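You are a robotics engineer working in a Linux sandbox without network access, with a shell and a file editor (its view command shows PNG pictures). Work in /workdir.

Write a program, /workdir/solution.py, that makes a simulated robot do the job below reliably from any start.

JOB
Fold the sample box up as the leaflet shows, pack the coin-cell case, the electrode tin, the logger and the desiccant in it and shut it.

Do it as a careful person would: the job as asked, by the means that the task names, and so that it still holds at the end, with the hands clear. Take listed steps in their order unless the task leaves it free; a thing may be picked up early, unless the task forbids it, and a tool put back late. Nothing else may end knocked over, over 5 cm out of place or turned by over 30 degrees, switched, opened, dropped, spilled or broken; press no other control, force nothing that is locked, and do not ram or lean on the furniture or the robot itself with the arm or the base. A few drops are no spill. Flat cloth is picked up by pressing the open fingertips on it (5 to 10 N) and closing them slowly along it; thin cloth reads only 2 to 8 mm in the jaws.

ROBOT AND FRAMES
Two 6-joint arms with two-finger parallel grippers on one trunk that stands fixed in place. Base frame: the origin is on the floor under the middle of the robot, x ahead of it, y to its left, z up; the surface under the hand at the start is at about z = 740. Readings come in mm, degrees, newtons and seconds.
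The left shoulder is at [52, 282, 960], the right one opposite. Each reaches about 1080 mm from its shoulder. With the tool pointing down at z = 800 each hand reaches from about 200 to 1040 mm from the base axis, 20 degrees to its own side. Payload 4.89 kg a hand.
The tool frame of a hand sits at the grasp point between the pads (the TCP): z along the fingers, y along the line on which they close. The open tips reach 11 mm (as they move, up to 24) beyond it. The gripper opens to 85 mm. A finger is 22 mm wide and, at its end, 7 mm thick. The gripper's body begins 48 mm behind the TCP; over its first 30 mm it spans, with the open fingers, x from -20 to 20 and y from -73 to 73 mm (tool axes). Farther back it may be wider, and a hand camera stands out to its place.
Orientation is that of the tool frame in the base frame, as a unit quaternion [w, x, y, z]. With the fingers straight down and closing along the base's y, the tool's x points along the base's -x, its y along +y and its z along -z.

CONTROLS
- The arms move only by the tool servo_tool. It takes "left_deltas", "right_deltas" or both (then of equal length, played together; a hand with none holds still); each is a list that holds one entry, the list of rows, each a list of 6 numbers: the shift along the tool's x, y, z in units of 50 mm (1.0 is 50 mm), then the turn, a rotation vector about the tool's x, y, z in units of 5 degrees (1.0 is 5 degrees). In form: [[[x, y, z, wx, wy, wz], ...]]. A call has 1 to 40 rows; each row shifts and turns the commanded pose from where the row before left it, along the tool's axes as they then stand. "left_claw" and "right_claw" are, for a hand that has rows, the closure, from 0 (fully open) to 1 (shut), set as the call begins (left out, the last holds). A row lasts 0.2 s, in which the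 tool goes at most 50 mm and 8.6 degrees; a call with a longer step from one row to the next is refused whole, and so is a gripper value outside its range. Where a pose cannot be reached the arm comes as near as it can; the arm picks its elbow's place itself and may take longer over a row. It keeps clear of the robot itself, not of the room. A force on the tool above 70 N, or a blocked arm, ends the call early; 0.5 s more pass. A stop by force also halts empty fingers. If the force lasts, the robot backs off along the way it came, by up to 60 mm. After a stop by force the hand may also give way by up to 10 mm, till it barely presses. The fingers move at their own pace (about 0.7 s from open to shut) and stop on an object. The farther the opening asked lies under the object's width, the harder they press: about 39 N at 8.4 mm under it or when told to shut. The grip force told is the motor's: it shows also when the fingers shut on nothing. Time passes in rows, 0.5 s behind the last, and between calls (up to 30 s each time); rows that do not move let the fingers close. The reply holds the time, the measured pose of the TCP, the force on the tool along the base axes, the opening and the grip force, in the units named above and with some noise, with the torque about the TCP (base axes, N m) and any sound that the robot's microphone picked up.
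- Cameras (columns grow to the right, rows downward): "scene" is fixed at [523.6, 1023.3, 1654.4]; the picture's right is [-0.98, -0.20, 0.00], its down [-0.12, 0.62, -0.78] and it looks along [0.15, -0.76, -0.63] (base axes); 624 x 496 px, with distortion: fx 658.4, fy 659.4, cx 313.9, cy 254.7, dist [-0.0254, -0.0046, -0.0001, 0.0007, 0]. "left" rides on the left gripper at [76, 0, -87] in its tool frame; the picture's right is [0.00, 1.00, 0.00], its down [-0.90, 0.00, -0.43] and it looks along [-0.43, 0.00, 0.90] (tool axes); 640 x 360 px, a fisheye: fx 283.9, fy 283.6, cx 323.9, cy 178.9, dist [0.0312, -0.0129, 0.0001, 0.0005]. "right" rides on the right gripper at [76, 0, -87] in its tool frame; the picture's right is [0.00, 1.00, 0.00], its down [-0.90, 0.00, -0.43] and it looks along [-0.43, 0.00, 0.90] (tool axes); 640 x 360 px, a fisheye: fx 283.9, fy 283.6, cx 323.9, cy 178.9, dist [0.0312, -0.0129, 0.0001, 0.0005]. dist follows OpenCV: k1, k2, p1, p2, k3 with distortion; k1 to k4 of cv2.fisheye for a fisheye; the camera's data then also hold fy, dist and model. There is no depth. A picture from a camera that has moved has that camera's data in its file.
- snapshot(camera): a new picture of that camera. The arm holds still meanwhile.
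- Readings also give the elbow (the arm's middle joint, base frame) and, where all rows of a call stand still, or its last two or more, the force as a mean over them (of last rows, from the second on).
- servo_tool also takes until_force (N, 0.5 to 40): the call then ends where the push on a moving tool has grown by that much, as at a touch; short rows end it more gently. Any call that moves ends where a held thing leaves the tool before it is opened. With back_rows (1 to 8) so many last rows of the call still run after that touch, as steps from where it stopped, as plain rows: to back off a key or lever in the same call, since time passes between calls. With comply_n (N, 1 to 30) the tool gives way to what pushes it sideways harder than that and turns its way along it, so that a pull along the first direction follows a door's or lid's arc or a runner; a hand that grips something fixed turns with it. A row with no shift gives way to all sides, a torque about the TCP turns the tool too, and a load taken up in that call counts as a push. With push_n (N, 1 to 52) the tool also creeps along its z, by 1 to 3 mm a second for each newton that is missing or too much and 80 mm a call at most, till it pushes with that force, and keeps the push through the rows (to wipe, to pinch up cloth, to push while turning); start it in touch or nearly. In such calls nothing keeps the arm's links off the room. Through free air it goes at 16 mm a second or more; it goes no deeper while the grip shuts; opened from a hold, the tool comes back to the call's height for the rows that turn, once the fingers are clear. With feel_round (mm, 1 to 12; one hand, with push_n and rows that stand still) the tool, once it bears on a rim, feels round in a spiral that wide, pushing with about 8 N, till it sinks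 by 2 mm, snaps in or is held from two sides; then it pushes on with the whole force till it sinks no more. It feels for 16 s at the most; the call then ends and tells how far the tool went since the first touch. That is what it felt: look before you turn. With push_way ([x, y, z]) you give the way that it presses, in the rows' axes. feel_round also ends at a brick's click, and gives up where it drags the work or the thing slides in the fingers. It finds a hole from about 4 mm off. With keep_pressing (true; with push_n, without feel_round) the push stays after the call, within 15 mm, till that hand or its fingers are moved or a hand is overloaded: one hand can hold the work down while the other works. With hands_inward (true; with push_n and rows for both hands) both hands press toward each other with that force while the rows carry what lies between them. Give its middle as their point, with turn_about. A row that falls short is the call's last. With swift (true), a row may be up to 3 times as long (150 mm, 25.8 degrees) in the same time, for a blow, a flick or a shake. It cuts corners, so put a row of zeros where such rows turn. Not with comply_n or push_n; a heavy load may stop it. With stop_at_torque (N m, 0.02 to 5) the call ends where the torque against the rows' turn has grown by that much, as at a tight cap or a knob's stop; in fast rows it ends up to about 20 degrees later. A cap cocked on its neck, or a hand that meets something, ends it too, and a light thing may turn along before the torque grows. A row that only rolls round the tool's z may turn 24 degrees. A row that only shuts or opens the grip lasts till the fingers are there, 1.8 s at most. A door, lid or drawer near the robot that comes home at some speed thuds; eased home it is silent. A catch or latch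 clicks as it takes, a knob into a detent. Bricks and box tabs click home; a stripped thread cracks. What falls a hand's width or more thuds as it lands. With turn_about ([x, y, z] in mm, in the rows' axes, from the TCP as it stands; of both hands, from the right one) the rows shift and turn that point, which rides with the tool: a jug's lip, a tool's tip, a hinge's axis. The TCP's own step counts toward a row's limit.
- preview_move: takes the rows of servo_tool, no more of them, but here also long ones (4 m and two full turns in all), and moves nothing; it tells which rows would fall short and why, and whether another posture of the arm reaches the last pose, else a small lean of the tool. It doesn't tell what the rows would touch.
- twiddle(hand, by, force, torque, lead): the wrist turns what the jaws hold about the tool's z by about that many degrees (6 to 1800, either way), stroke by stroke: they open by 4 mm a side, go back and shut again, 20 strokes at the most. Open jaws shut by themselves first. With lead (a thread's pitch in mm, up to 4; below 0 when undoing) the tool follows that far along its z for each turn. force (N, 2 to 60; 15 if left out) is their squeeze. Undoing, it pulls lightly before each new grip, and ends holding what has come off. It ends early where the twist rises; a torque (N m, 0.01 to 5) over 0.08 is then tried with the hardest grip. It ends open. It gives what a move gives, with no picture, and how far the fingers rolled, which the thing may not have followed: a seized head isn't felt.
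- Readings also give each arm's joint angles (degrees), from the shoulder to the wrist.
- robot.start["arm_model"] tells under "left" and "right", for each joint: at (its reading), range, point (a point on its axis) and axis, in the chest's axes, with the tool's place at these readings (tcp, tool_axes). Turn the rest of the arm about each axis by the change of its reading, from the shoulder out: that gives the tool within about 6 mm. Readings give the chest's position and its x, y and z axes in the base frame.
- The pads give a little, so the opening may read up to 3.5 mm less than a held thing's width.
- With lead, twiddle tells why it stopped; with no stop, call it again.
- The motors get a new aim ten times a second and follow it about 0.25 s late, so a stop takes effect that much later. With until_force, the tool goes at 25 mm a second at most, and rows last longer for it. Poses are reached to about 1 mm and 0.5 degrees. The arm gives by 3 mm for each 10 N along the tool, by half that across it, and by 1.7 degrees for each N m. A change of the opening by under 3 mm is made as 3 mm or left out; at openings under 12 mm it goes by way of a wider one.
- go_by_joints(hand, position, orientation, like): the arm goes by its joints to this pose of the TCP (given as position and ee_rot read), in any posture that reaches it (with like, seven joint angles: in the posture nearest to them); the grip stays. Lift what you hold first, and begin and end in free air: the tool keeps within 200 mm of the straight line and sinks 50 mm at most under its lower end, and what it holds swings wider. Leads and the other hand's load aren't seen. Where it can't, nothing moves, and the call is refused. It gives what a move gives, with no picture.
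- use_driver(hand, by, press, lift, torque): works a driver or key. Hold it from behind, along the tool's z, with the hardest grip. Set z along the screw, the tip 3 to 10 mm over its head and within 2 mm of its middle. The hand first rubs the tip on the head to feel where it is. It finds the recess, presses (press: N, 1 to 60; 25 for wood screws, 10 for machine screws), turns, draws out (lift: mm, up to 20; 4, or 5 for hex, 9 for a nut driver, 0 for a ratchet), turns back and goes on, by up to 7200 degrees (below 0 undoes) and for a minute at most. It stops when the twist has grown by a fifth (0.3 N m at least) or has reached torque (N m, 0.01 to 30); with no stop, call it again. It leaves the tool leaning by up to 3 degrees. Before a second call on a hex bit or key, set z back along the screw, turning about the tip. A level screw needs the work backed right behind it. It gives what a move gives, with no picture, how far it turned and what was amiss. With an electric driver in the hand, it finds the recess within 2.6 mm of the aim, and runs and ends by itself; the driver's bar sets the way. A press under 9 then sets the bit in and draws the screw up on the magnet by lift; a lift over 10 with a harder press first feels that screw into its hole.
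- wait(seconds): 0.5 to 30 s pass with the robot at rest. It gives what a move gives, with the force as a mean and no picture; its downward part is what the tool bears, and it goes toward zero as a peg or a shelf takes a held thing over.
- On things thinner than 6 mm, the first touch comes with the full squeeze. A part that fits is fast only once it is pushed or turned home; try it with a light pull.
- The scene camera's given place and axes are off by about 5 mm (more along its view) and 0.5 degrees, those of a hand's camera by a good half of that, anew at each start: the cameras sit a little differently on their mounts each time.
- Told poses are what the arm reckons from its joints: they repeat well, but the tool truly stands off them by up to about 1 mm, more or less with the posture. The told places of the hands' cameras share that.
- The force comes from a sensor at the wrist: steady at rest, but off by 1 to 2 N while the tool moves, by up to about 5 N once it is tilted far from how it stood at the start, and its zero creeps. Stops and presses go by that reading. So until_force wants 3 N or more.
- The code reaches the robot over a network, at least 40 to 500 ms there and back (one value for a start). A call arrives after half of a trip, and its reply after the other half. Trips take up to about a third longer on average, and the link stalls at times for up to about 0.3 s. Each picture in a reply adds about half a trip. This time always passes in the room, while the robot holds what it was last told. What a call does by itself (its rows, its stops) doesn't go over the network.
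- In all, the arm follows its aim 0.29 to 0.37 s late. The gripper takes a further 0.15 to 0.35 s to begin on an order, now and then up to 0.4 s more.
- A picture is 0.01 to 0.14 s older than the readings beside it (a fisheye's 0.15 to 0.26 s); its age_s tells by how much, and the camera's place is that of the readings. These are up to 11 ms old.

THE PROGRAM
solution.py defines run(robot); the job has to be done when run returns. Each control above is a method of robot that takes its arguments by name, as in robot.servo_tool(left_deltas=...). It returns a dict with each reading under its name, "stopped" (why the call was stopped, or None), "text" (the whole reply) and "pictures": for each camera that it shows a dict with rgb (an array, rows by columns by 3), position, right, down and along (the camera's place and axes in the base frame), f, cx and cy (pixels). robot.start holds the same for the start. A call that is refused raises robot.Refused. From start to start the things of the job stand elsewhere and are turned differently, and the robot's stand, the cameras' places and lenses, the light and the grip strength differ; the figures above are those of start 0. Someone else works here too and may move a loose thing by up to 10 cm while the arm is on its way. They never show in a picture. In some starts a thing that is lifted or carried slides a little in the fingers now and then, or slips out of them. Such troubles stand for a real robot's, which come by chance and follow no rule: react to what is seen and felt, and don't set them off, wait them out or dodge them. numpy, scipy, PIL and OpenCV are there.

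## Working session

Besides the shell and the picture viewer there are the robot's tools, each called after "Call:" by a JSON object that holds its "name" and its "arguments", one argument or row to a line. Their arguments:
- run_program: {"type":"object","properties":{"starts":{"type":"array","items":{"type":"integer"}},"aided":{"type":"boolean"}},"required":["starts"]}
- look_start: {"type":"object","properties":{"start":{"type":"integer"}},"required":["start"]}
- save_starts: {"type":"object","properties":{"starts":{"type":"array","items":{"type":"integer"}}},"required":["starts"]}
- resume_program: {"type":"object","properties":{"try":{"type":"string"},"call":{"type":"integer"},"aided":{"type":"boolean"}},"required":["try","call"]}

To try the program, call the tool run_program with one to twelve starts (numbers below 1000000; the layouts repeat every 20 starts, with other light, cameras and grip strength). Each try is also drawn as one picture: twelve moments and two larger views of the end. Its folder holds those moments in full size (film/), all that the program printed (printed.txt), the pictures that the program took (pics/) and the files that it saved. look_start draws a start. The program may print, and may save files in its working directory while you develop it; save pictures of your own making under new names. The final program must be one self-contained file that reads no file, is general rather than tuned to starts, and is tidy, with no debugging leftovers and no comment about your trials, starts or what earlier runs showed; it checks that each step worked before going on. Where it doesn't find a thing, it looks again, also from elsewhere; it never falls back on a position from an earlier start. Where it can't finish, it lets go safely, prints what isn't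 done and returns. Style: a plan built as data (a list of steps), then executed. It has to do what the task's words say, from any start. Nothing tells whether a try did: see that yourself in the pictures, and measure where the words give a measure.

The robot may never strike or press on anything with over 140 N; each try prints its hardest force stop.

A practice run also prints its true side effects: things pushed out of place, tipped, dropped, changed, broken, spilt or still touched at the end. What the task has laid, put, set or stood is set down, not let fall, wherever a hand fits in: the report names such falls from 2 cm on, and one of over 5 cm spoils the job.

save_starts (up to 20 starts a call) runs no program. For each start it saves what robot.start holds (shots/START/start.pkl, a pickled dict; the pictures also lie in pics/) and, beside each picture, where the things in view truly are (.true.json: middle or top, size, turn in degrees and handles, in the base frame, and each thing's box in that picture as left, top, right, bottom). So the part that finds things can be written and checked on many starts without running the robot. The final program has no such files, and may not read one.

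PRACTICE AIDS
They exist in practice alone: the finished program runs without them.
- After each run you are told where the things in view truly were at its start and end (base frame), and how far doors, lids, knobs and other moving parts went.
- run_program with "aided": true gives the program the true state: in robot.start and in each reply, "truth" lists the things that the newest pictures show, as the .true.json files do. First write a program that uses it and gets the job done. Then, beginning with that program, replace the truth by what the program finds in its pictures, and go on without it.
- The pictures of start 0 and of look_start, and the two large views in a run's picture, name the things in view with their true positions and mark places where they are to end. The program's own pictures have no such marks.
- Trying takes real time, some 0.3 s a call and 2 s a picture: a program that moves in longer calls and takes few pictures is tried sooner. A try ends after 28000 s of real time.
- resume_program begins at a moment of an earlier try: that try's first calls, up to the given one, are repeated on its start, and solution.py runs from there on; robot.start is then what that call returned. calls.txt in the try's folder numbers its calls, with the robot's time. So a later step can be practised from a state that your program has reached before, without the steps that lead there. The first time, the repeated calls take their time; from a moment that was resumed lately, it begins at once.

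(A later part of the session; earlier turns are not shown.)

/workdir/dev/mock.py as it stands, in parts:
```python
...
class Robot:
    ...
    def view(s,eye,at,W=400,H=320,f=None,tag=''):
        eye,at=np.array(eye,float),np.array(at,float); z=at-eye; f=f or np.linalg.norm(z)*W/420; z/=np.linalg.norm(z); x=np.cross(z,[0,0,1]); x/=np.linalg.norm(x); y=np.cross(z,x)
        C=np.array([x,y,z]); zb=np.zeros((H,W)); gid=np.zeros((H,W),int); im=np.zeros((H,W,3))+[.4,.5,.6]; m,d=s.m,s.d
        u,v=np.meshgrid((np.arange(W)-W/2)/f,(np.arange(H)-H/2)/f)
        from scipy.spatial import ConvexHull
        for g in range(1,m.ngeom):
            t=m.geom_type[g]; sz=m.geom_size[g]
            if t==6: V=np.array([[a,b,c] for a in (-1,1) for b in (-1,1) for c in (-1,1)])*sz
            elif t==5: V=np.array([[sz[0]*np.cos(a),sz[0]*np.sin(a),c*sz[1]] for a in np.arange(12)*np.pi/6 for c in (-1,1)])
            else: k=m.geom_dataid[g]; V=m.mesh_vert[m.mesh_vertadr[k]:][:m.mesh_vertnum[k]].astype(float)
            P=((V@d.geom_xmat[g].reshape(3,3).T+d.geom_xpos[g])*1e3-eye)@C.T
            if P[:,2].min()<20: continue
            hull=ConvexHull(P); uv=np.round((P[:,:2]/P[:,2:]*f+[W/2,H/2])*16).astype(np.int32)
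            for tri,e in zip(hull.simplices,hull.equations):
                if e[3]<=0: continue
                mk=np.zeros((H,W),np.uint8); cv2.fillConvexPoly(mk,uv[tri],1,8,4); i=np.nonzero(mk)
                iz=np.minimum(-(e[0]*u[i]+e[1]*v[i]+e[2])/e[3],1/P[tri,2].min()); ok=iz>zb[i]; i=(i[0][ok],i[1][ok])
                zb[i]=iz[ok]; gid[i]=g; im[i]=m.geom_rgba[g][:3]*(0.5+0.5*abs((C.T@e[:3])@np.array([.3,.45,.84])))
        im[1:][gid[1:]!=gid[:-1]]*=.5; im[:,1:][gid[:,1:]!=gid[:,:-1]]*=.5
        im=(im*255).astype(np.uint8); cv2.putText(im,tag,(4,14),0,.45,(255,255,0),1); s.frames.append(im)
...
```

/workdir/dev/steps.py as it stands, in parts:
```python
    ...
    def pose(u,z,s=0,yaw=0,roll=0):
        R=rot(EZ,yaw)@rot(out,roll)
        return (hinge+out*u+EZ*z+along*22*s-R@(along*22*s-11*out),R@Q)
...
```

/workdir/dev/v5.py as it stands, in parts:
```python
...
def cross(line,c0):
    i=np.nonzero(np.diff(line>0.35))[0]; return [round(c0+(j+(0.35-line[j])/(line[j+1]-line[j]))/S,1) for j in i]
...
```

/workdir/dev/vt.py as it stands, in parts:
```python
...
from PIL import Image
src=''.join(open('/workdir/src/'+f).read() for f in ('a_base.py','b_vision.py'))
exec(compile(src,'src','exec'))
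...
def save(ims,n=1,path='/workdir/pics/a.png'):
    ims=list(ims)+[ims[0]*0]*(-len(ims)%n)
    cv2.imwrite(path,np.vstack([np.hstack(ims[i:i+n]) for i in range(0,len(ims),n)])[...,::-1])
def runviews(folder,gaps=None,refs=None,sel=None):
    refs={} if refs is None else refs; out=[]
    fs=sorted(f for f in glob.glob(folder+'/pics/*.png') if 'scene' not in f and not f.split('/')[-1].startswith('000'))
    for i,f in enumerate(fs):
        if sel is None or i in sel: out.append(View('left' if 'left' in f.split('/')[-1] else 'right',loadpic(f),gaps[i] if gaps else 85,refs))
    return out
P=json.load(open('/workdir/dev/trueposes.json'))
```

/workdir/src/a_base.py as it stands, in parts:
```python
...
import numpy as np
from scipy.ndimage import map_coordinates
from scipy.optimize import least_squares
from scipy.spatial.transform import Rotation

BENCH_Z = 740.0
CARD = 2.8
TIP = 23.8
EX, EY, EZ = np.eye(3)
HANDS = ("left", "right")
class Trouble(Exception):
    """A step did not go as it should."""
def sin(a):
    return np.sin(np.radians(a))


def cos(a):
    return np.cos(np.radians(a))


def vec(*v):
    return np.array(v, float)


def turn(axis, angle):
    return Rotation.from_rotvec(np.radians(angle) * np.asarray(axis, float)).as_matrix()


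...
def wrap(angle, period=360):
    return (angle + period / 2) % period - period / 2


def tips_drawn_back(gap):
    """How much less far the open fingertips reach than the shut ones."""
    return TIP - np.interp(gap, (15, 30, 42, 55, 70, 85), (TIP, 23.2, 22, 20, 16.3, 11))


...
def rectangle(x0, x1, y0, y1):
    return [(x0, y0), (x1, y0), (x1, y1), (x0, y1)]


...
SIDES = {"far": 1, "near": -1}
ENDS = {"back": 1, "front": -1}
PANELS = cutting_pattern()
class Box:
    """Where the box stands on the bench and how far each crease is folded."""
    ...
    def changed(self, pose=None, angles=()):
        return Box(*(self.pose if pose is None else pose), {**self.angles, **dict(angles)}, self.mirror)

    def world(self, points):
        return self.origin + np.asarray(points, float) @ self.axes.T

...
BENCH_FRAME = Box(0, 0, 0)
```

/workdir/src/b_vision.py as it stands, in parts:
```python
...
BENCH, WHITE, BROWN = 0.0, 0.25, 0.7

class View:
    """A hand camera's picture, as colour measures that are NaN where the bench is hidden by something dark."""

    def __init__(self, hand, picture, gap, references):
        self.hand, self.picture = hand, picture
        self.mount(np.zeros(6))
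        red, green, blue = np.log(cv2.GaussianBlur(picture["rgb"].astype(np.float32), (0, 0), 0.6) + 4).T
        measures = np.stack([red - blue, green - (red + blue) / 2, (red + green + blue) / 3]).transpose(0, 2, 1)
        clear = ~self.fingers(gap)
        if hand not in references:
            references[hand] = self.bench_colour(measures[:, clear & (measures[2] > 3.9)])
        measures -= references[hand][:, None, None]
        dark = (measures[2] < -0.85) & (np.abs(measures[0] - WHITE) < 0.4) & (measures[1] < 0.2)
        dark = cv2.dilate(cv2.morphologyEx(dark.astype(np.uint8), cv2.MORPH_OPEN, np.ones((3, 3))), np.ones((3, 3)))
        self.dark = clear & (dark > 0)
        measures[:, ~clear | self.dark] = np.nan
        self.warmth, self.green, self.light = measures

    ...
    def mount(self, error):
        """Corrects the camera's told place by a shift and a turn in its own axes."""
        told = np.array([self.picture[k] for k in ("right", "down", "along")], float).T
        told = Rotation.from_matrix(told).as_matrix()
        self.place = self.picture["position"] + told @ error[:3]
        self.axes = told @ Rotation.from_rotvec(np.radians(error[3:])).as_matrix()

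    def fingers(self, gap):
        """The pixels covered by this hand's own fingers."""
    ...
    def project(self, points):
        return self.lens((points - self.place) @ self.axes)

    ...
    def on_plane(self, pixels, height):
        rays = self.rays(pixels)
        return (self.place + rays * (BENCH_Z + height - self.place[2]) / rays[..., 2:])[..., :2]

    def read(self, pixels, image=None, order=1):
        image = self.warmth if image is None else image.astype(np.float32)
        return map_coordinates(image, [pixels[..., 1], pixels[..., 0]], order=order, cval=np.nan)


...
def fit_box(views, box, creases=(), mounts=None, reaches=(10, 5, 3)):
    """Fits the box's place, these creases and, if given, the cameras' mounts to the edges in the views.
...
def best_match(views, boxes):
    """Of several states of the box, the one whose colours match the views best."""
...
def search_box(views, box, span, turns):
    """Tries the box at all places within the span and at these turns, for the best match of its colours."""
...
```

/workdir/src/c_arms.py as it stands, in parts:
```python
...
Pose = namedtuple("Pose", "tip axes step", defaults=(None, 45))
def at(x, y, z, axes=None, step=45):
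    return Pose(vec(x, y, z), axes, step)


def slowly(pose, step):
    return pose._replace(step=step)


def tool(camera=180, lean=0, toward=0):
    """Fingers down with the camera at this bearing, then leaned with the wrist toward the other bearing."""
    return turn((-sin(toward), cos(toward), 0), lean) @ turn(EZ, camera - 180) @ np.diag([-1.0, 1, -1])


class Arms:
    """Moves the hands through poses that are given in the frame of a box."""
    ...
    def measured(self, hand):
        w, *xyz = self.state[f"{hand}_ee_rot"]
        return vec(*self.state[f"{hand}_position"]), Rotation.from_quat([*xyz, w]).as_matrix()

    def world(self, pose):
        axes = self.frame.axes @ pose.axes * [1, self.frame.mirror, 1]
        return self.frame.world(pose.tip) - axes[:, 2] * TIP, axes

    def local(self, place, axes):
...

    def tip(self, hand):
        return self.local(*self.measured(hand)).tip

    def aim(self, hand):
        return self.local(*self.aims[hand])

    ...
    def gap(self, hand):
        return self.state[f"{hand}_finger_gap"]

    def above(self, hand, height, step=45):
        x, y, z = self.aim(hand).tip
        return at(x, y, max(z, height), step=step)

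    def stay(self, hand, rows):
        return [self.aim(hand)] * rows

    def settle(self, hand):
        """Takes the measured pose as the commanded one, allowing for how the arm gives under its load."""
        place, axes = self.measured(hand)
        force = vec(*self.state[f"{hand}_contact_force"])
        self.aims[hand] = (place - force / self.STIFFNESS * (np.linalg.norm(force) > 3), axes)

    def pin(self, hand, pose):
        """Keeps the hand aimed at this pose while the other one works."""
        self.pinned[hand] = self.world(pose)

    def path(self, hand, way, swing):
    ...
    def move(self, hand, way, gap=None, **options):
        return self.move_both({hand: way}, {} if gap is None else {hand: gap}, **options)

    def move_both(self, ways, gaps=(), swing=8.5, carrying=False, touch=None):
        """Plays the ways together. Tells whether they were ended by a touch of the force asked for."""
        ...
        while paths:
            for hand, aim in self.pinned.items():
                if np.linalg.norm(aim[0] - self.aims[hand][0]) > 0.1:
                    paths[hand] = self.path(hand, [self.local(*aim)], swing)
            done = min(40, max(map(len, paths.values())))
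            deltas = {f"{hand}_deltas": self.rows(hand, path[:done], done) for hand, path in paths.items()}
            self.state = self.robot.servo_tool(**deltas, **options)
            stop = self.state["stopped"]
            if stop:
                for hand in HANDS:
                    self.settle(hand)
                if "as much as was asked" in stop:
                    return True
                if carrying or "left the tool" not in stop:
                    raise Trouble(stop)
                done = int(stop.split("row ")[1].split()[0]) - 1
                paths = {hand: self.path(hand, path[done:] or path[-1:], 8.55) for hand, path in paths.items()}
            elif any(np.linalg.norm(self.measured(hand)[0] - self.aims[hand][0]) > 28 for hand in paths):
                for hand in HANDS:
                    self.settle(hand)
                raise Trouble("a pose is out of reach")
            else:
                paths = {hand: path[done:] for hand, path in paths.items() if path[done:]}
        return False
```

View /workdir/pics/a.png

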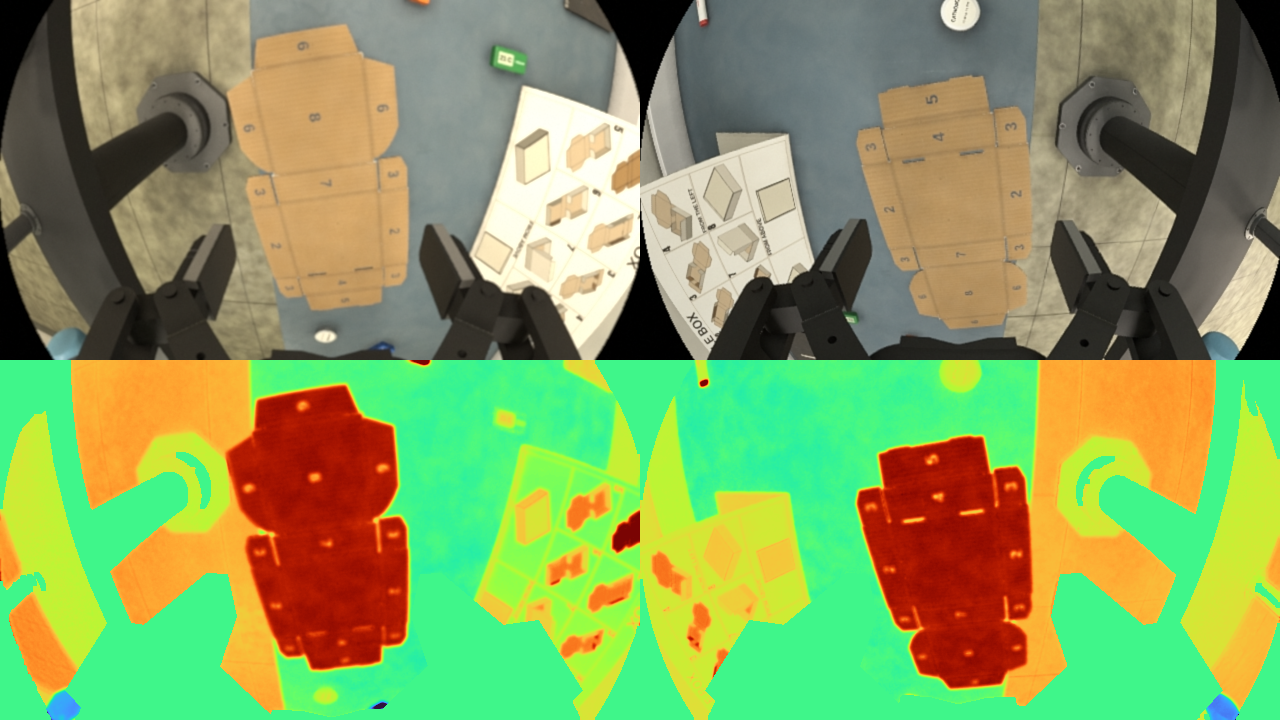

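```bash
cd /workdir/dev; python3 - <<'E'
s=open('../src/b_vision.py').read()
s=s.replace('''        measures -= references[hand][:, None, None]
''','''        measures -= references[hand][:, None, None]
        glaring = picture["rgb"].max(2) > 240
        measures[0, glaring] = np.maximum(measures[0, glaring], WHITE)
''')
s+='''

class Thing:
    """One of the things to be packed: its size, its colour, its place in the box and where it was last seen."""

    def __init__(self, name, size, coloured, slot):
        self.name, self.size, self.coloured, self.slot = name, vec(*size), coloured, vec(*slot)
        self.round = size[0] == size[1]
        rim = [(cos(a), sin(a)) for a in range(0, 360, 15)] if self.round else rectangle(-1, 1, -1, 1)
        self.solid = np.array([(x / 2, y / 2, z) for x, y in rim for z in (0, 1)]) * size
        self.radius = np.linalg.norm(self.solid[:, :2], axis=1).max()

    def corners(self, pose, floor=0.0):
        return self.solid @ turn(EZ, pose[2]).T + (pose[0], pose[1], BENCH_Z + floor)

    def sightings(self, view, floor=0.0):
        """The poses (x, y, yaw) at which a blob has this thing's colour and outline, each with its likely error."""
        mask = cv2.morphologyEx(self.coloured(view).astype(np.uint8), cv2.MORPH_CLOSE, np.ones((3, 3)))
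        hidden = cv2.dilate(np.isnan(view.warmth).astype(np.uint8), np.ones((3, 3)), borderValue=1)
        ways = np.array([(cos(a), sin(a)) for a in range(0, 360, 15)]).T
        for contour in cv2.findContours(mask, cv2.RETR_EXTERNAL, cv2.CHAIN_APPROX_NONE)[0]:
            pixels = contour[:, 0]
            if len(pixels) < 40 or hidden[pixels[:, 1], pixels[:, 0]].mean() > 0.1:
                continue
            middle, extent, _ = cv2.minAreaRect(view.on_plane(pixels, floor + self.size[2] / 2).astype(np.float32))
            if not (0.8 < max(extent) / self.size[0] < 1.6 and 0.8 < min(extent) / self.size[1] < 1.9):
                continue
            reach = (pixels @ ways).max(0) + 0.5
            fits = [least_squares(lambda pose: (view.project(self.corners(pose, floor)) @ ways).max(0) - reach,
                                  (*middle, yaw), diff_step=1e-4, max_nfev=20) for yaw in (30, 90, 150)]
            fit = min(fits, key=lambda f: f.cost)
            sight = vec(*fit.x[:2], BENCH_Z) - view.place
            grain = sight @ sight / -sight[2] / view.picture["f"]
            if fit.fun.std() < 0.5 + 1 / grain and abs(fit.fun.mean()) < 1 + 1.5 / grain:
                yield fit.x, grain * (1 + fit.fun.std())


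THINGS = [
    Thing("coin-cell case", (75, 51, 17), lambda v: v.warmth < -0.3, (-30.5, 30)),
    Thing("electrode tin", (53, 53, 18), lambda v: (np.abs(v.warmth - 0.28) < 0.15) & (v.green < 0.1), (41.5, 30)),
    Thing("logger", (66, 34, 16), lambda v: v.green > 0.2, (-30, -30)),
    Thing("desiccant", (50, 36, 17), lambda v: v.warmth > 0.92, (38, -30)),
]
'''
open('../src/b_vision.py','w').write(s)
E
cat > v8.py <<'E'
exec(open('vt.py').read())
IT=json.load(open('items.json')); crops=[]
for k in range(10):
    refs={}; vs=runviews('../runs/035_start2%d'%k,[85]*8+[0]*4,refs)
    b=Box(*P[k]); m={h:np.zeros(6) for h in HANDS}
    b,q=fit_box(vs[:6],b,mounts=m); [v.mount(m[v.hand]) for v in vs]
    t0=time.time()
    for th in THINGS:
        t=IT[str(k)][th.name]; tr=np.r_[t['centre'][:2],t['yaw']]; o=''
        for i,v in enumerate(vs):
            for p,e in th.sightings(v):
                d=p-tr; d[2]=0 if th.round else wrap(d[2],180)
                o+=' %d:(%.1f %.1f %.0f|%.1f)'%(i,*d,e) if np.abs(d[:2]).max()<30 else ' %d:FALSE(%d %d|%.1f)'%(i,*p[:2],e)
        print(k,th.name[:6],o)
        v=min(vs,key=lambda v:np.linalg.norm(v.project(np.r_[tr[:2],750])-(320,100))+np.linalg.norm(v.place-np.r_[tr[:2],750]))
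        c=v.project(np.r_[tr[:2],750]); g=lambda im:cv2.resize(cv2.getRectSubPix(im,(90,90),tuple(c)),None,fx=1.5,fy=1.5)
        crops.append(np.vstack([g(v.picture['rgb']),g(np.dstack([th.coloured(v).astype(np.uint8)*255]*3))]))
    print(round(time.time()-t0,1))
save(crops[:36],12)
E
python3 v8.py
```

```text
0 coin-c  5:(1.3 0.7 -0|2.6)
0 electr  0:(6.9 -11.0 0|9.7) 5:(0.5 0.8 0|2.4)
0 logger  0:(2.3 1.7 -1|3.6) 1:(1.7 2.4 9|8.4) 3:(1.6 2.9 18|8.2) 6:(1.6 1.7 -0|2.1) 8:(1.5 1.5 -1|2.1)
0 desicc 
0.5
1 coin-c  6:(0.2 -3.2 -1|7.5) 7:(0.1 -0.2 0|2.4) 8:(0.4 -2.4 -2|7.2) 11:(-0.6 0.1 1|2.1)
1 electr  1:(0.7 -3.5 0|3.9) 7:(0.9 -1.4 0|2.9) 9:(0.7 -1.3 0|2.9)
1 logger  0:(0.8 -0.7 0|3.7) 1:(1.4 1.8 -3|6.4) 2:(0.2 -0.3 -0|2.1) 3:(1.5 0.8 -0|6.1) 4:(1.5 0.9 -1|2.5) 5:(0.8 1.7 2|7.0) 7:(1.7 2.3 -4|9.4) 9:(1.4 2.0 -4|9.5)
1 desicc 
0.5
2 coin-c  1:(0.5 -0.1 -0|3.8) 2:(-0.8 0.2 1|6.3) 3:(-0.6 -0.2 0|2.5) 4:(-0.1 -1.0 1|7.0) 5:(-0.1 0.1 1|2.3) 6:(1.1 -1.8 0|8.3) 7:(-0.2 -0.1 -1|2.9) 8:(1.4 -1.9 -1|8.2) 9:(0.2 -0.2 -0|2.8)
2 electr  1:(1.8 0.5 0|3.1) 1:FALSE(534 480|10.0) 3:(-0.8 -0.0 0|2.3)
2 logger  0:(-0.3 0.9 0|3.5) 1:(-0.2 1.0 7|7.4) 3:(-0.7 0.3 5|6.8) 6:(-0.6 0.8 0|1.9) 7:(-1.0 0.5 1|4.8) 8:(-0.6 0.8 0|1.9) 9:(-0.9 -0.0 3|4.7) 10:(-0.3 0.3 0|1.7)
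2 desicc 
0.4
3 coin-c  1:(2.2 0.7 -1|4.4) 3:(0.5 1.9 -1|2.4) 4:(0.7 1.4 -2|6.7) 5:(1.1 1.2 -1|2.1) 11:(-0.0 1.6 -1|2.8)
3 electr  7:(2.3 -1.6 0|3.5) 9:(2.4 -2.0 0|3.3)
3 logger  1:(1.1 4.0 -5|9.0) 4:(1.0 -0.0 -0|2.6) 6:(0.8 0.2 -2|3.1) 7:(0.7 6.0 -2|8.6) 8:(0.8 0.4 -1|3.0) 9:(0.9 5.9 -2|8.6)
3 desicc  4:(0.7 -0.3 -2|3.3)
0.3
4 coin-c  5:(0.4 0.4 -0|2.5) 9:(1.2 -0.1 -1|3.6)
4 electr  1:(4.7 -1.2 0|4.1) 2:(-0.8 -9.0 0|7.5) 5:(1.5 -0.6 0|2.2) 7:(2.1 -1.0 0|2.6) 9:(2.3 -0.9 0|2.6)
4 logger  0:(0.8 0.3 1|6.6) 2:(0.3 0.8 -0|3.8) 4:(-0.1 0.7 1|3.3) 5:(0.9 2.6 4|7.1) 6:(0.6 1.3 2|4.7) 7:(1.2 2.0 9|8.6) 9:(1.4 2.5 9|8.5) 10:(0.9 0.7 3|4.5)
4 desicc 
0.5
5 coin-c  1:(1.4 -1.6 0|4.7) 3:(1.2 -1.3 -1|2.7) 4:(0.9 -2.7 -1|8.6) 5:(1.0 -1.2 -0|2.4) 6:(1.2 -1.4 -2|6.6) 7:(1.1 -1.0 -0|2.3) 8:(1.0 -1.5 -2|6.4) 9:(1.0 -1.2 -0|2.2)
5 electr  4:(5.2 -17.4 0|11.2) 5:(4.6 -3.3 0|3.4)
5 logger  0:(0.6 -1.8 1|2.9) 1:(0.7 -0.5 3|7.2) 2:(0.9 -2.8 1|2.2) 3:(1.5 -2.0 8|7.0)
5 desicc 
0.5
6 coin-c  0:(-3.6 1.0 -1|11.5) 5:(-0.7 0.1 -0|2.8) 7:(-0.8 -0.4 -0|3.2) 9:(-0.9 -0.1 -0|3.1)
6 electr  5:(-0.6 -0.7 0|2.2) 7:(-0.7 -2.4 0|2.6) 9:(-0.8 -2.4 0|2.6)
6 logger  0:(0.9 -1.2 -4|4.9) 4:(0.0 -1.4 -0|2.2) 5:(-0.7 -0.7 -1|9.6) 6:(0.3 0.2 0|2.7) 8:(0.3 -0.4 -0|2.6)
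6 desicc  4:(-0.7 -1.3 0|2.9) 6:(-0.3 -1.0 0|2.1) 8:(-0.2 -1.2 0|2.2)
0.6
7 coin-c  0:(-0.7 -1.5 4|6.0) 1:(0.7 -0.9 -0|3.6) 2:(0.9 -2.7 0|5.4) 3:(-0.4 -0.2 0|2.1) 4:(0.3 -0.4 -1|5.8) 5:(0.8 -1.8 1|2.4)
7 electr  1:(3.0 -2.1 0|3.4) 2:(-0.8 -13.3 0|8.2)
7 logger  0:(0.6 0.9 1|4.9) 4:(-0.1 0.6 0|2.9) 6:(1.1 1.4 1|3.7) 8:(1.1 1.2 1|3.7)
7 desicc  4:(1.0 0.1 -2|2.8)
0.6
8 coin-c  0:(-0.9 0.7 -1|8.8) 5:(-0.1 0.6 -0|2.0) 6:(-0.2 1.1 -1|7.3) 8:(0.2 -0.2 -1|8.8)
8 electr  0:(2.6 -11.0 0|10.5)
8 logger  0:(0.5 0.8 -0|3.6) 1:(0.2 2.5 6|8.1) 3:(-0.1 2.8 11|8.0) 6:(0.5 1.1 0|2.7) 8:(0.6 1.3 1|2.6)
8 desicc  6:(0.8 0.3 -0|2.3) 8:(0.7 0.2 -1|2.3)
0.4
9 coin-c  0:(-1.1 0.1 -2|11.7) 5:(0.5 -1.5 -1|2.6) 6:(0.5 -2.9 3|6.3) 7:(0.9 -1.2 -1|2.8) 8:(0.2 -1.9 3|6.6) 9:(0.9 -1.2 -1|2.7)
9 electr  7:(0.1 -1.1 0|1.6) 9:(0.0 -0.8 0|1.6)
9 logger  0:(1.6 -2.1 -2|4.0) 2:(1.3 -1.4 1|2.5) 3:(1.7 0.1 3|6.2) 4:(1.1 -1.2 -0|2.4) 5:(1.0 0.5 5|7.3) 6:(1.5 -1.3 -0|3.1) 8:(1.4 -1.2 -0|3.1)
9 desicc 
0.5
```

View /workdir/pics/a.png

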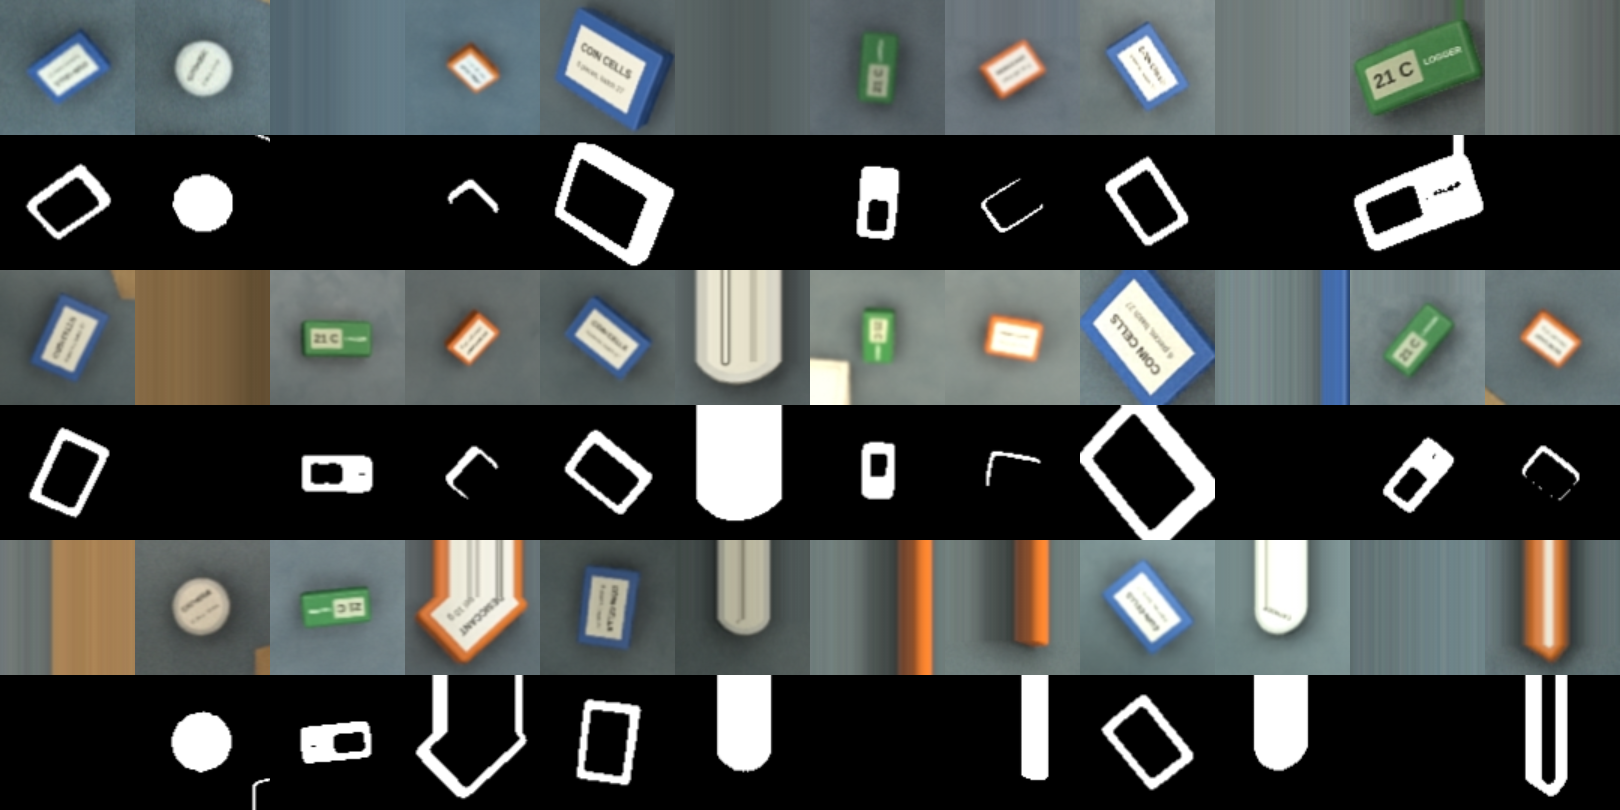

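```bash
cd /workdir/dev; python3 - <<'E'
s=open('../src/b_vision.py').read()
s=s.replace("lambda v: v.warmth > 0.92","lambda v: (v.warmth > 0.3) & (v.green < 0.1 * v.warmth - 0.075)")
open('../src/b_vision.py','w').write(s)
s=open('v8.py').read()
s=s.replace("    for th in THINGS:","    for th in THINGS[1::2]:").replace("v=min(vs,key=lambda v:np.linalg.norm(v.project(np.r_[tr[:2],750])-(320,100))+np.linalg.norm(v.place-np.r_[tr[:2],750]))","v=min(vs,key=lambda v:1000*np.isnan(v.read(v.project(np.r_[tr[:2],750]+np.array([(0,0,0),(30,0,0),(-30,0,0)])))).any()+abs(np.linalg.norm(v.place[:2]-tr[:2])-(300 if th.round else 0)))")
s=s.replace("save(crops[:36],12)","save(crops,10)")
open('v8.py','w').write(s)
E
python3 v8.py | cut -c1-230
```

```text
0 electr  0:(6.9 -11.0 0|9.7) 5:(0.5 0.8 0|2.4)
0 desicc  0:(1.5 0.4 1|6.0) 2:(2.1 1.2 1|3.0) 4:(2.0 1.1 2|2.7) 5:(1.3 1.9 -2|7.7) 6:(2.2 0.9 1|3.6) 10:(3.6 1.9 -1|3.3)
0.4
1 electr  1:(0.7 -3.5 0|3.9) 7:(0.9 -1.4 0|2.9) 9:(0.7 -1.3 0|2.9)
1 desicc  1:(0.5 0.1 -4|7.2) 3:(0.7 -2.3 2|7.1) 4:(2.1 0.0 1|2.3) 6:(0.4 -2.8 -7|4.3) 8:(0.7 -2.5 -7|4.3)
0.3
2 electr  1:(1.8 0.5 0|3.1) 1:FALSE(534 480|10.0) 3:(-0.8 -0.0 0|2.3)
2 desicc  0:(-1.3 -0.5 1|3.8)
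0.2
3 electr  7:(2.3 -1.6 0|3.5) 9:(2.4 -2.0 0|3.3)
3 desicc  1:(1.9 4.0 7|12.1) 4:(1.0 0.1 1|2.8) 7:(2.3 5.6 -4|10.9) 9:(2.2 4.5 -1|11.5)
0.1
4 electr  1:(4.7 -1.2 0|4.1) 2:(-0.8 -9.0 0|7.5) 5:(1.5 -0.6 0|2.2) 7:(2.1 -1.0 0|2.6) 9:(2.3 -0.9 0|2.6)
4 desicc  0:(-0.2 0.0 -1|4.2) 1:(-0.9 -0.3 5|9.3) 4:(0.4 1.0 2|2.1) 8:(0.1 0.6 1|2.9)
0.2
5 electr  4:(5.2 -17.4 0|11.2) 5:(4.6 -3.3 0|3.4)
5 desicc  0:(0.2 -1.6 3|4.2) 2:(0.9 -1.8 3|2.6) 4:(1.5 -1.5 0|2.2) 5:(-0.1 -2.6 -4|8.1) 6:(1.0 -0.8 3|2.8) 7:(0.6 -0.8 -0|7.7) 8:(1.4 -1.4 -2|2.8)
0.3
6 electr  5:(-0.6 -0.7 0|2.2) 7:(-0.7 -2.4 0|2.6) 9:(-0.8 -2.4 0|2.6)
6 desicc  0:(-0.8 -1.9 -0|4.0) 2:(0.0 -1.1 -1|2.5) 3:(-0.0 -2.4 -1|5.8) 4:(-0.3 -1.7 -3|2.8) 5:(-1.0 -1.0 -2|6.9) 6:(-0.4 -0.7 0|2.2) 7:(-0.7 -0.4 -1|6.2) 8:(-0.3 -1.3 -0|2.0) 9:(-0.8 -0.4 -1|6.3)
0.3
7 electr  1:(3.0 -2.1 0|3.4) 2:(-0.8 -13.3 0|8.2)
7 desicc  1:(1.2 2.6 0|8.5) 4:(0.8 0.3 1|2.5) 7:(0.5 0.1 1|6.8) 8:(1.5 0.5 -1|2.5) 9:(0.4 -0.1 1|6.8)
0.3
8 electr  0:(2.6 -11.0 0|10.5)
8 desicc  0:(0.1 0.4 1|2.6) 1:(-0.4 1.0 -1|6.5) 2:(0.0 0.3 0|2.5) 6:(0.4 0.7 3|2.5) 7:(0.1 1.0 -0|5.9) 8:(0.4 0.8 2|2.4) 9:(0.2 1.3 -0|6.0)
0.4
9 electr  7:(0.1 -1.1 0|1.6) 9:(0.0 -0.8 0|1.6)
9 desicc  0:(0.1 -2.2 2|2.8) 1:(0.4 -0.7 3|6.9) 3:(0.5 -0.0 -2|5.8) 6:(0.8 -2.0 -2|2.5) 8:(0.8 -2.3 -2|2.6)
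0.3
```

View /workdir/pics/a.png

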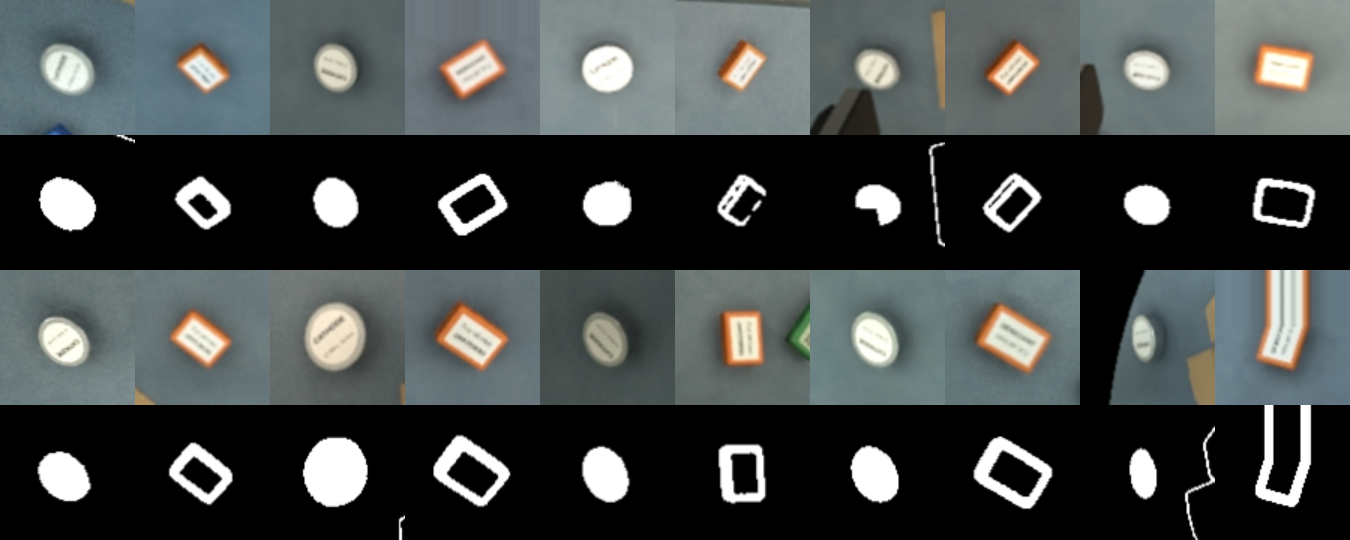

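```bash
cd /workdir/src; python3 - <<'E'
s=open('a_base.py').read()
s=s.replace("from scipy.ndimage import map_coordinates\n","from scipy.ndimage import distance_transform_edt, label, map_coordinates\n").replace("from scipy.spatial.transform","from scipy.spatial import ConvexHull\nfrom scipy.spatial.transform")
open('a_base.py','w').write(s)
s=open('b_vision.py').read()
s=s[:s.index("class Thing:")]
s=s.replace('''        dark = cv2.dilate(cv2.morphologyEx(dark.astype(np.uint8), cv2.MORPH_OPEN, np.ones((3, 3))), np.ones((3, 3)))
        self.dark = clear & (dark > 0)
        measures[:, ~clear | self.dark] = np.nan
''','''        measures[:, ~clear | grown(opened(dark))] = np.nan
''')
s=s.replace('''

class View:''','''

def opened(mask):
    return cv2.morphologyEx(mask.astype(np.uint8), cv2.MORPH_OPEN, np.ones((3, 3))) > 0


def grown(mask):
    return cv2.dilate(mask.astype(np.uint8), np.ones((3, 3)), borderValue=1) > 0


class View:''')
s+='''def follow_box(views, box, creases=()):
    """Fits the box where it was, and looks for it round about if it doesn't fit well there."""
    fitted, share = fit_box(views, box, creases)
    if share < 0.8:
        moved, its_share = fit_box(views, search_box(views, box, 120, np.arange(-40, 41, 8)), creases)
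        if its_share > share + 0.1:
            return moved, its_share
    return fitted, share


def read_creases(views, box, expected):
    """Measures the creases that were meant to go to the expected angles."""
    pose = follow_box(views, box.changed(angles=expected))[0].pose
    stages = [{c: box.angles[c] + k * (a - box.angles[c]) for c, a in expected.items()} for k in (1, 0.75, 0.5, 0.25, 0)]
    box = best_match(views, [box.changed(pose, stage) for stage in stages])
    for crease in expected:
        angles = [box.angles[crease], *range(-50 if "ear" in crease else 0, 121, 10)]
        box = best_match(views, [box.changed(angles={crease: a}) for a in angles])
    return follow_box(views, box, list(expected))


class Thing:
    """One of the things to be packed, with its size, the test for its colour and its place in the box."""

    def __init__(self, name, size, coloured, slot):
        self.name, self.size, self.coloured, self.slot = name, vec(*size), coloured, vec(*slot)
        self.round = size[0] == size[1]
        rim = np.array([(cos(a), sin(a)) for a in range(0, 360, 15)])
        if self.round:  # The tin's wall mirrors the bench, so only its top shows.
            self.solid = np.array([(x / 2, y / 2, 1) for x, y in rim]) * size
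        else:
            self.solid = np.array([(x / 2, y / 2, z) for x, y in rim / np.abs(rim).max(1)[:, None] for z in (0, 1)]) * size
        self.radius = np.linalg.norm(self.solid[:, :2], axis=1).max()

    def points(self, pose):
        return self.solid @ turn(EZ, pose[2]).T + (pose[0], pose[1], BENCH_Z)

    def sightings(self, view):
        """The poses (x, y, yaw) at which a blob has this thing's colour and outline, each with its likely error."""
        mask = cv2.morphologyEx(self.coloured(view).astype(np.uint8), cv2.MORPH_CLOSE, np.ones((3, 3)))
        hidden = grown(np.isnan(view.warmth))
        ways = np.array([(cos(a), sin(a)) for a in range(0, 360, 15)]).T
        for contour in cv2.findContours(mask, cv2.RETR_LIST, cv2.CHAIN_APPROX_NONE)[0]:
            pixels = contour[:, 0]
            if len(pixels) < 40 or cv2.contourArea(contour, True) > 0 or hidden[pixels[:, 1], pixels[:, 0]].mean() > 0.1:
                continue
            middle, extent, _ = cv2.minAreaRect(view.on_plane(pixels, self.size[2] * 0.75).astype(np.float32))
            within_reach = 250 < middle[0] < 1100 and abs(middle[1]) < 700
            if not (within_reach and 0.8 < max(extent) / self.size[0] < 1.6 and 0.8 < min(extent) / self.size[1] < 1.9):
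                continue
            reach = (pixels @ ways).max(0) + 0.5
            fits = [least_squares(lambda pose: (view.project(self.points(pose)) @ ways).max(0) - reach,
                                  (*middle, yaw), diff_step=1e-4, max_nfev=20) for yaw in (30, 90, 150)]
            fit = min(fits, key=lambda f: f.cost)
            sight = vec(*fit.x[:2], BENCH_Z) - view.place
            grain = sight @ sight / -sight[2] / view.picture["f"]
            if fit.fun.std() < 0.5 + 1 / grain and abs(fit.fun.mean()) < 1 + 1.5 / grain:
                yield fit.x, grain * (1 + fit.fun.std())


THINGS = CASE, TIN, LOGGER, DESICCANT = (
    Thing("coin-cell case", (75, 51, 17), lambda v: v.warmth < -0.3, (-30.5, 30)),
    Thing("electrode tin", (53, 53, 18), lambda v: opened((np.abs(v.warmth - 0.29) < 0.16) & (v.green < 0.1)), (41.5, 30)),
    Thing("logger", (66, 34, 16), lambda v: v.green > 0.2, (-30, -30)),
    Thing("desiccant", (50, 36, 17), lambda v: (v.warmth > 0.3) & (v.green < 0.1 * v.warmth - 0.075), (38, -30)),
)


class Area:
    """A convex area round these points of a box's frame."""

    def __init__(self, points):
        self.sides = ConvexHull(np.asarray(points, float)[:, :2]).equations

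    def distance(self, box, points):
        """How far points of the base frame lie outside it."""
        return (box.local(points)[..., :2] @ self.sides[:, :2].T + self.sides[:, 2]).max(-1)


BLANK_CORNERS = [corner for panel in PANELS.values() for corner in panel.outline]
BLANK = Area(BLANK_CORNERS)


class Bench:
    """How far each point lies from the bench's rim and from all that stands on it, but for the job's own things."""

    CELL = 4
    GRID = np.stack(np.mgrid[200:1200:CELL, -800:800:CELL, BENCH_Z:BENCH_Z + 1], -1)[:, :, 0]

    def __init__(self, views, box, places):
        seen = votes = 0
        for view in views:
            pixels = view.project(self.GRID)
            warmth, green, light = (view.read(pixels, image) for image in (view.warmth, view.green, view.light))
            seen = seen + np.isfinite(warmth)
            votes = votes + ((np.abs(warmth) < 0.12) & (np.abs(green) < 0.08) & (light > -0.6))
        bare = opened(votes > 0.35 * seen)
        ours = BLANK.distance(box, self.GRID) < 8
        for thing, place in places.items():
            ours |= np.linalg.norm(self.GRID[..., :2] - place[:2], axis=-1) < thing.radius + 20
        parts = label(bare | ours)[0]
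        bare &= parts == np.bincount(parts[bare]).argmax()
        free = (bare | ours) & (Area(self.GRID[bare]).distance(BENCH_FRAME, self.GRID) <= 0.1)
        free = ~opened(~free)
        self.map = self.CELL * (distance_transform_edt(free) - distance_transform_edt(~free))

    def room(self, points):
        cells = (np.asarray(points)[..., :2] - self.GRID[0, 0, :2]) / self.CELL
        return map_coordinates(self.map, np.moveaxis(cells, -1, 0), order=1, cval=-100)
'''
open('b_vision.py','w').write(s)
s=open('c_arms.py').read()
s=s.replace('''    def world(self, pose):
        axes = self.frame.axes @ pose.axes * [1, self.frame.mirror, 1]
        return self.frame.world(pose.tip) - axes[:, 2] * TIP, axes
''','''    def world(self, pose, frame=None):
        frame = frame or self.frame
        axes = frame.axes @ pose.axes * [1, frame.mirror, 1]
        return frame.world(pose.tip) - axes[:, 2] * TIP, axes
''')
s=s.replace('''    def tip(self, hand):''','''    def taken_from(self, frame, pose):
        return slowly(self.local(*self.world(pose, frame)), pose.step)

    def tip(self, hand):''')
s=s.replace('''    def settle(self, hand):
        """Takes the measured pose as the commanded one, allowing for how the arm gives under its load."""
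        place, axes = self.measured(hand)
        force = vec(*self.state[f"{hand}_contact_force"])
        self.aims[hand] = (place - force / self.STIFFNESS * (np.linalg.norm(force) > 3), axes)
''','''    def unloaded(self, hand):
        """The measured pose, less what the arm gives under its load."""
        place, axes = self.measured(hand)
        force = vec(*self.state[f"{hand}_contact_force"])
        return place - force / self.STIFFNESS * (np.linalg.norm(force) > 6), axes

    def settle(self, hand):
        """Counts the hand's next moves from where it is measured to be."""
        self.aims[hand] = self.unloaded(hand)
''')
s=s.replace('''            if stop:
                for hand in HANDS:
                    self.settle(hand)
                if "as much''','''            if not stop and any(np.linalg.norm(self.unloaded(h)[0] - self.aims[h][0]) > 15 for h in paths):
                stop = "a pose is out of reach"
            if stop:
                for hand in HANDS:
                    self.settle(hand)
                if "as much''')
a=s.index("            elif any(np.linalg.norm(self.measured"); b=s.index("            else:\n                paths = {hand: path[done:]")
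s=s[:a]+s[b:]
open('c_arms.py','w').write(s)
E
cat > d_job.py <<'E'


# ---------------------------------------------------------------- keeping track

SURVEY = [(430, 230, 300, 180), (620, 200, 300, 90), (740, 330, 300, 180)]
SECOND_SURVEY = [(500, 480, 280, 180), (780, 480, 280, 180), (600, 160, 280, 180), (560, 300, 280, 100)]


class Job:
    """What is known of the bench, the box and the things, and the looks that keep it up to date."""

    def __init__(self, robot):
        self.robot, self.arms = robot, Arms(robot)
        self.references, self.mounts = {}, {hand: np.zeros(6) for hand in HANDS}
        self.box = self.bench = self.back = self.front = None
        self.expected, self.places = {}, {}

    def adopt(self, box):
        self.box = self.arms.frame = box
        self.back, self.front = HANDS[::box.mirror]

    def angle(self, crease):
        return self.box.angles[crease]

    def over(self, x, y, z, bearing=180, step=45):
        """A pose with the fingers down over a point of the base frame."""
        return self.arms.taken_from(BENCH_FRAME, at(x, y, z, tool(bearing), step))

    def see(self, hand):
        view = View(hand, self.robot.snapshot(camera=hand)["pictures"][hand], self.arms.gap(hand), self.references)
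        view.mount(self.mounts[hand])
        return view

    def lift_hands(self, height):
        arms = self.arms
        ways = {h: [arms.above(h, 15, step=12), arms.above(h, height)] for h in HANDS}
        arms.move_both(ways, {h: 20 for h in HANDS if arms.gap(h) < 12})

    def see_from(self, x, half_span, height, bearing=180, y=0.0):
        """Pictures from both hands, held to either side of a point."""
        self.lift_hands(min(height, 200 if self.box and self.angle("back wall") > 15 else 120))
        ways = {hand: [self.over(x, y + half_span * s, height, bearing * s)] * 3 for hand, s in zip(HANDS, (1, -1))}
        self.arms.move_both(ways, dict.fromkeys(HANDS, 85))
        return [self.see(hand) for hand in HANDS]

    def spot_things(self, views):
        """Notes where the things are. Gives those that were seen."""
        seen = []
        for thing in THINGS:
            sightings = [s for view in views for s in thing.sightings(view) if s[1] < (6 if thing.round else 9)]
            if sightings:
                self.places[thing] = min(sightings, key=lambda s: s[1])[0]
                seen.append(thing)
        return seen

    def survey(self):
        """Finds the blank and the things, maps the bench and works out how the cameras sit on the hands."""
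        views = []
        for stations in (SURVEY, SECOND_SURVEY):
            views += [view for station in stations for view in self.see_from(*station)]
            guesses = [search_box(views[2:], Box(640, 0, yaw), 240, np.arange(-88, 89, 8)) for yaw in (0, 180)]
            box = max((fit_box(views, guess) for guess in guesses), key=lambda fit: fit[1])[0]
            box, share = fit_box(views, Box(*box.pose), mounts=self.mounts)
            self.spot_things(views)
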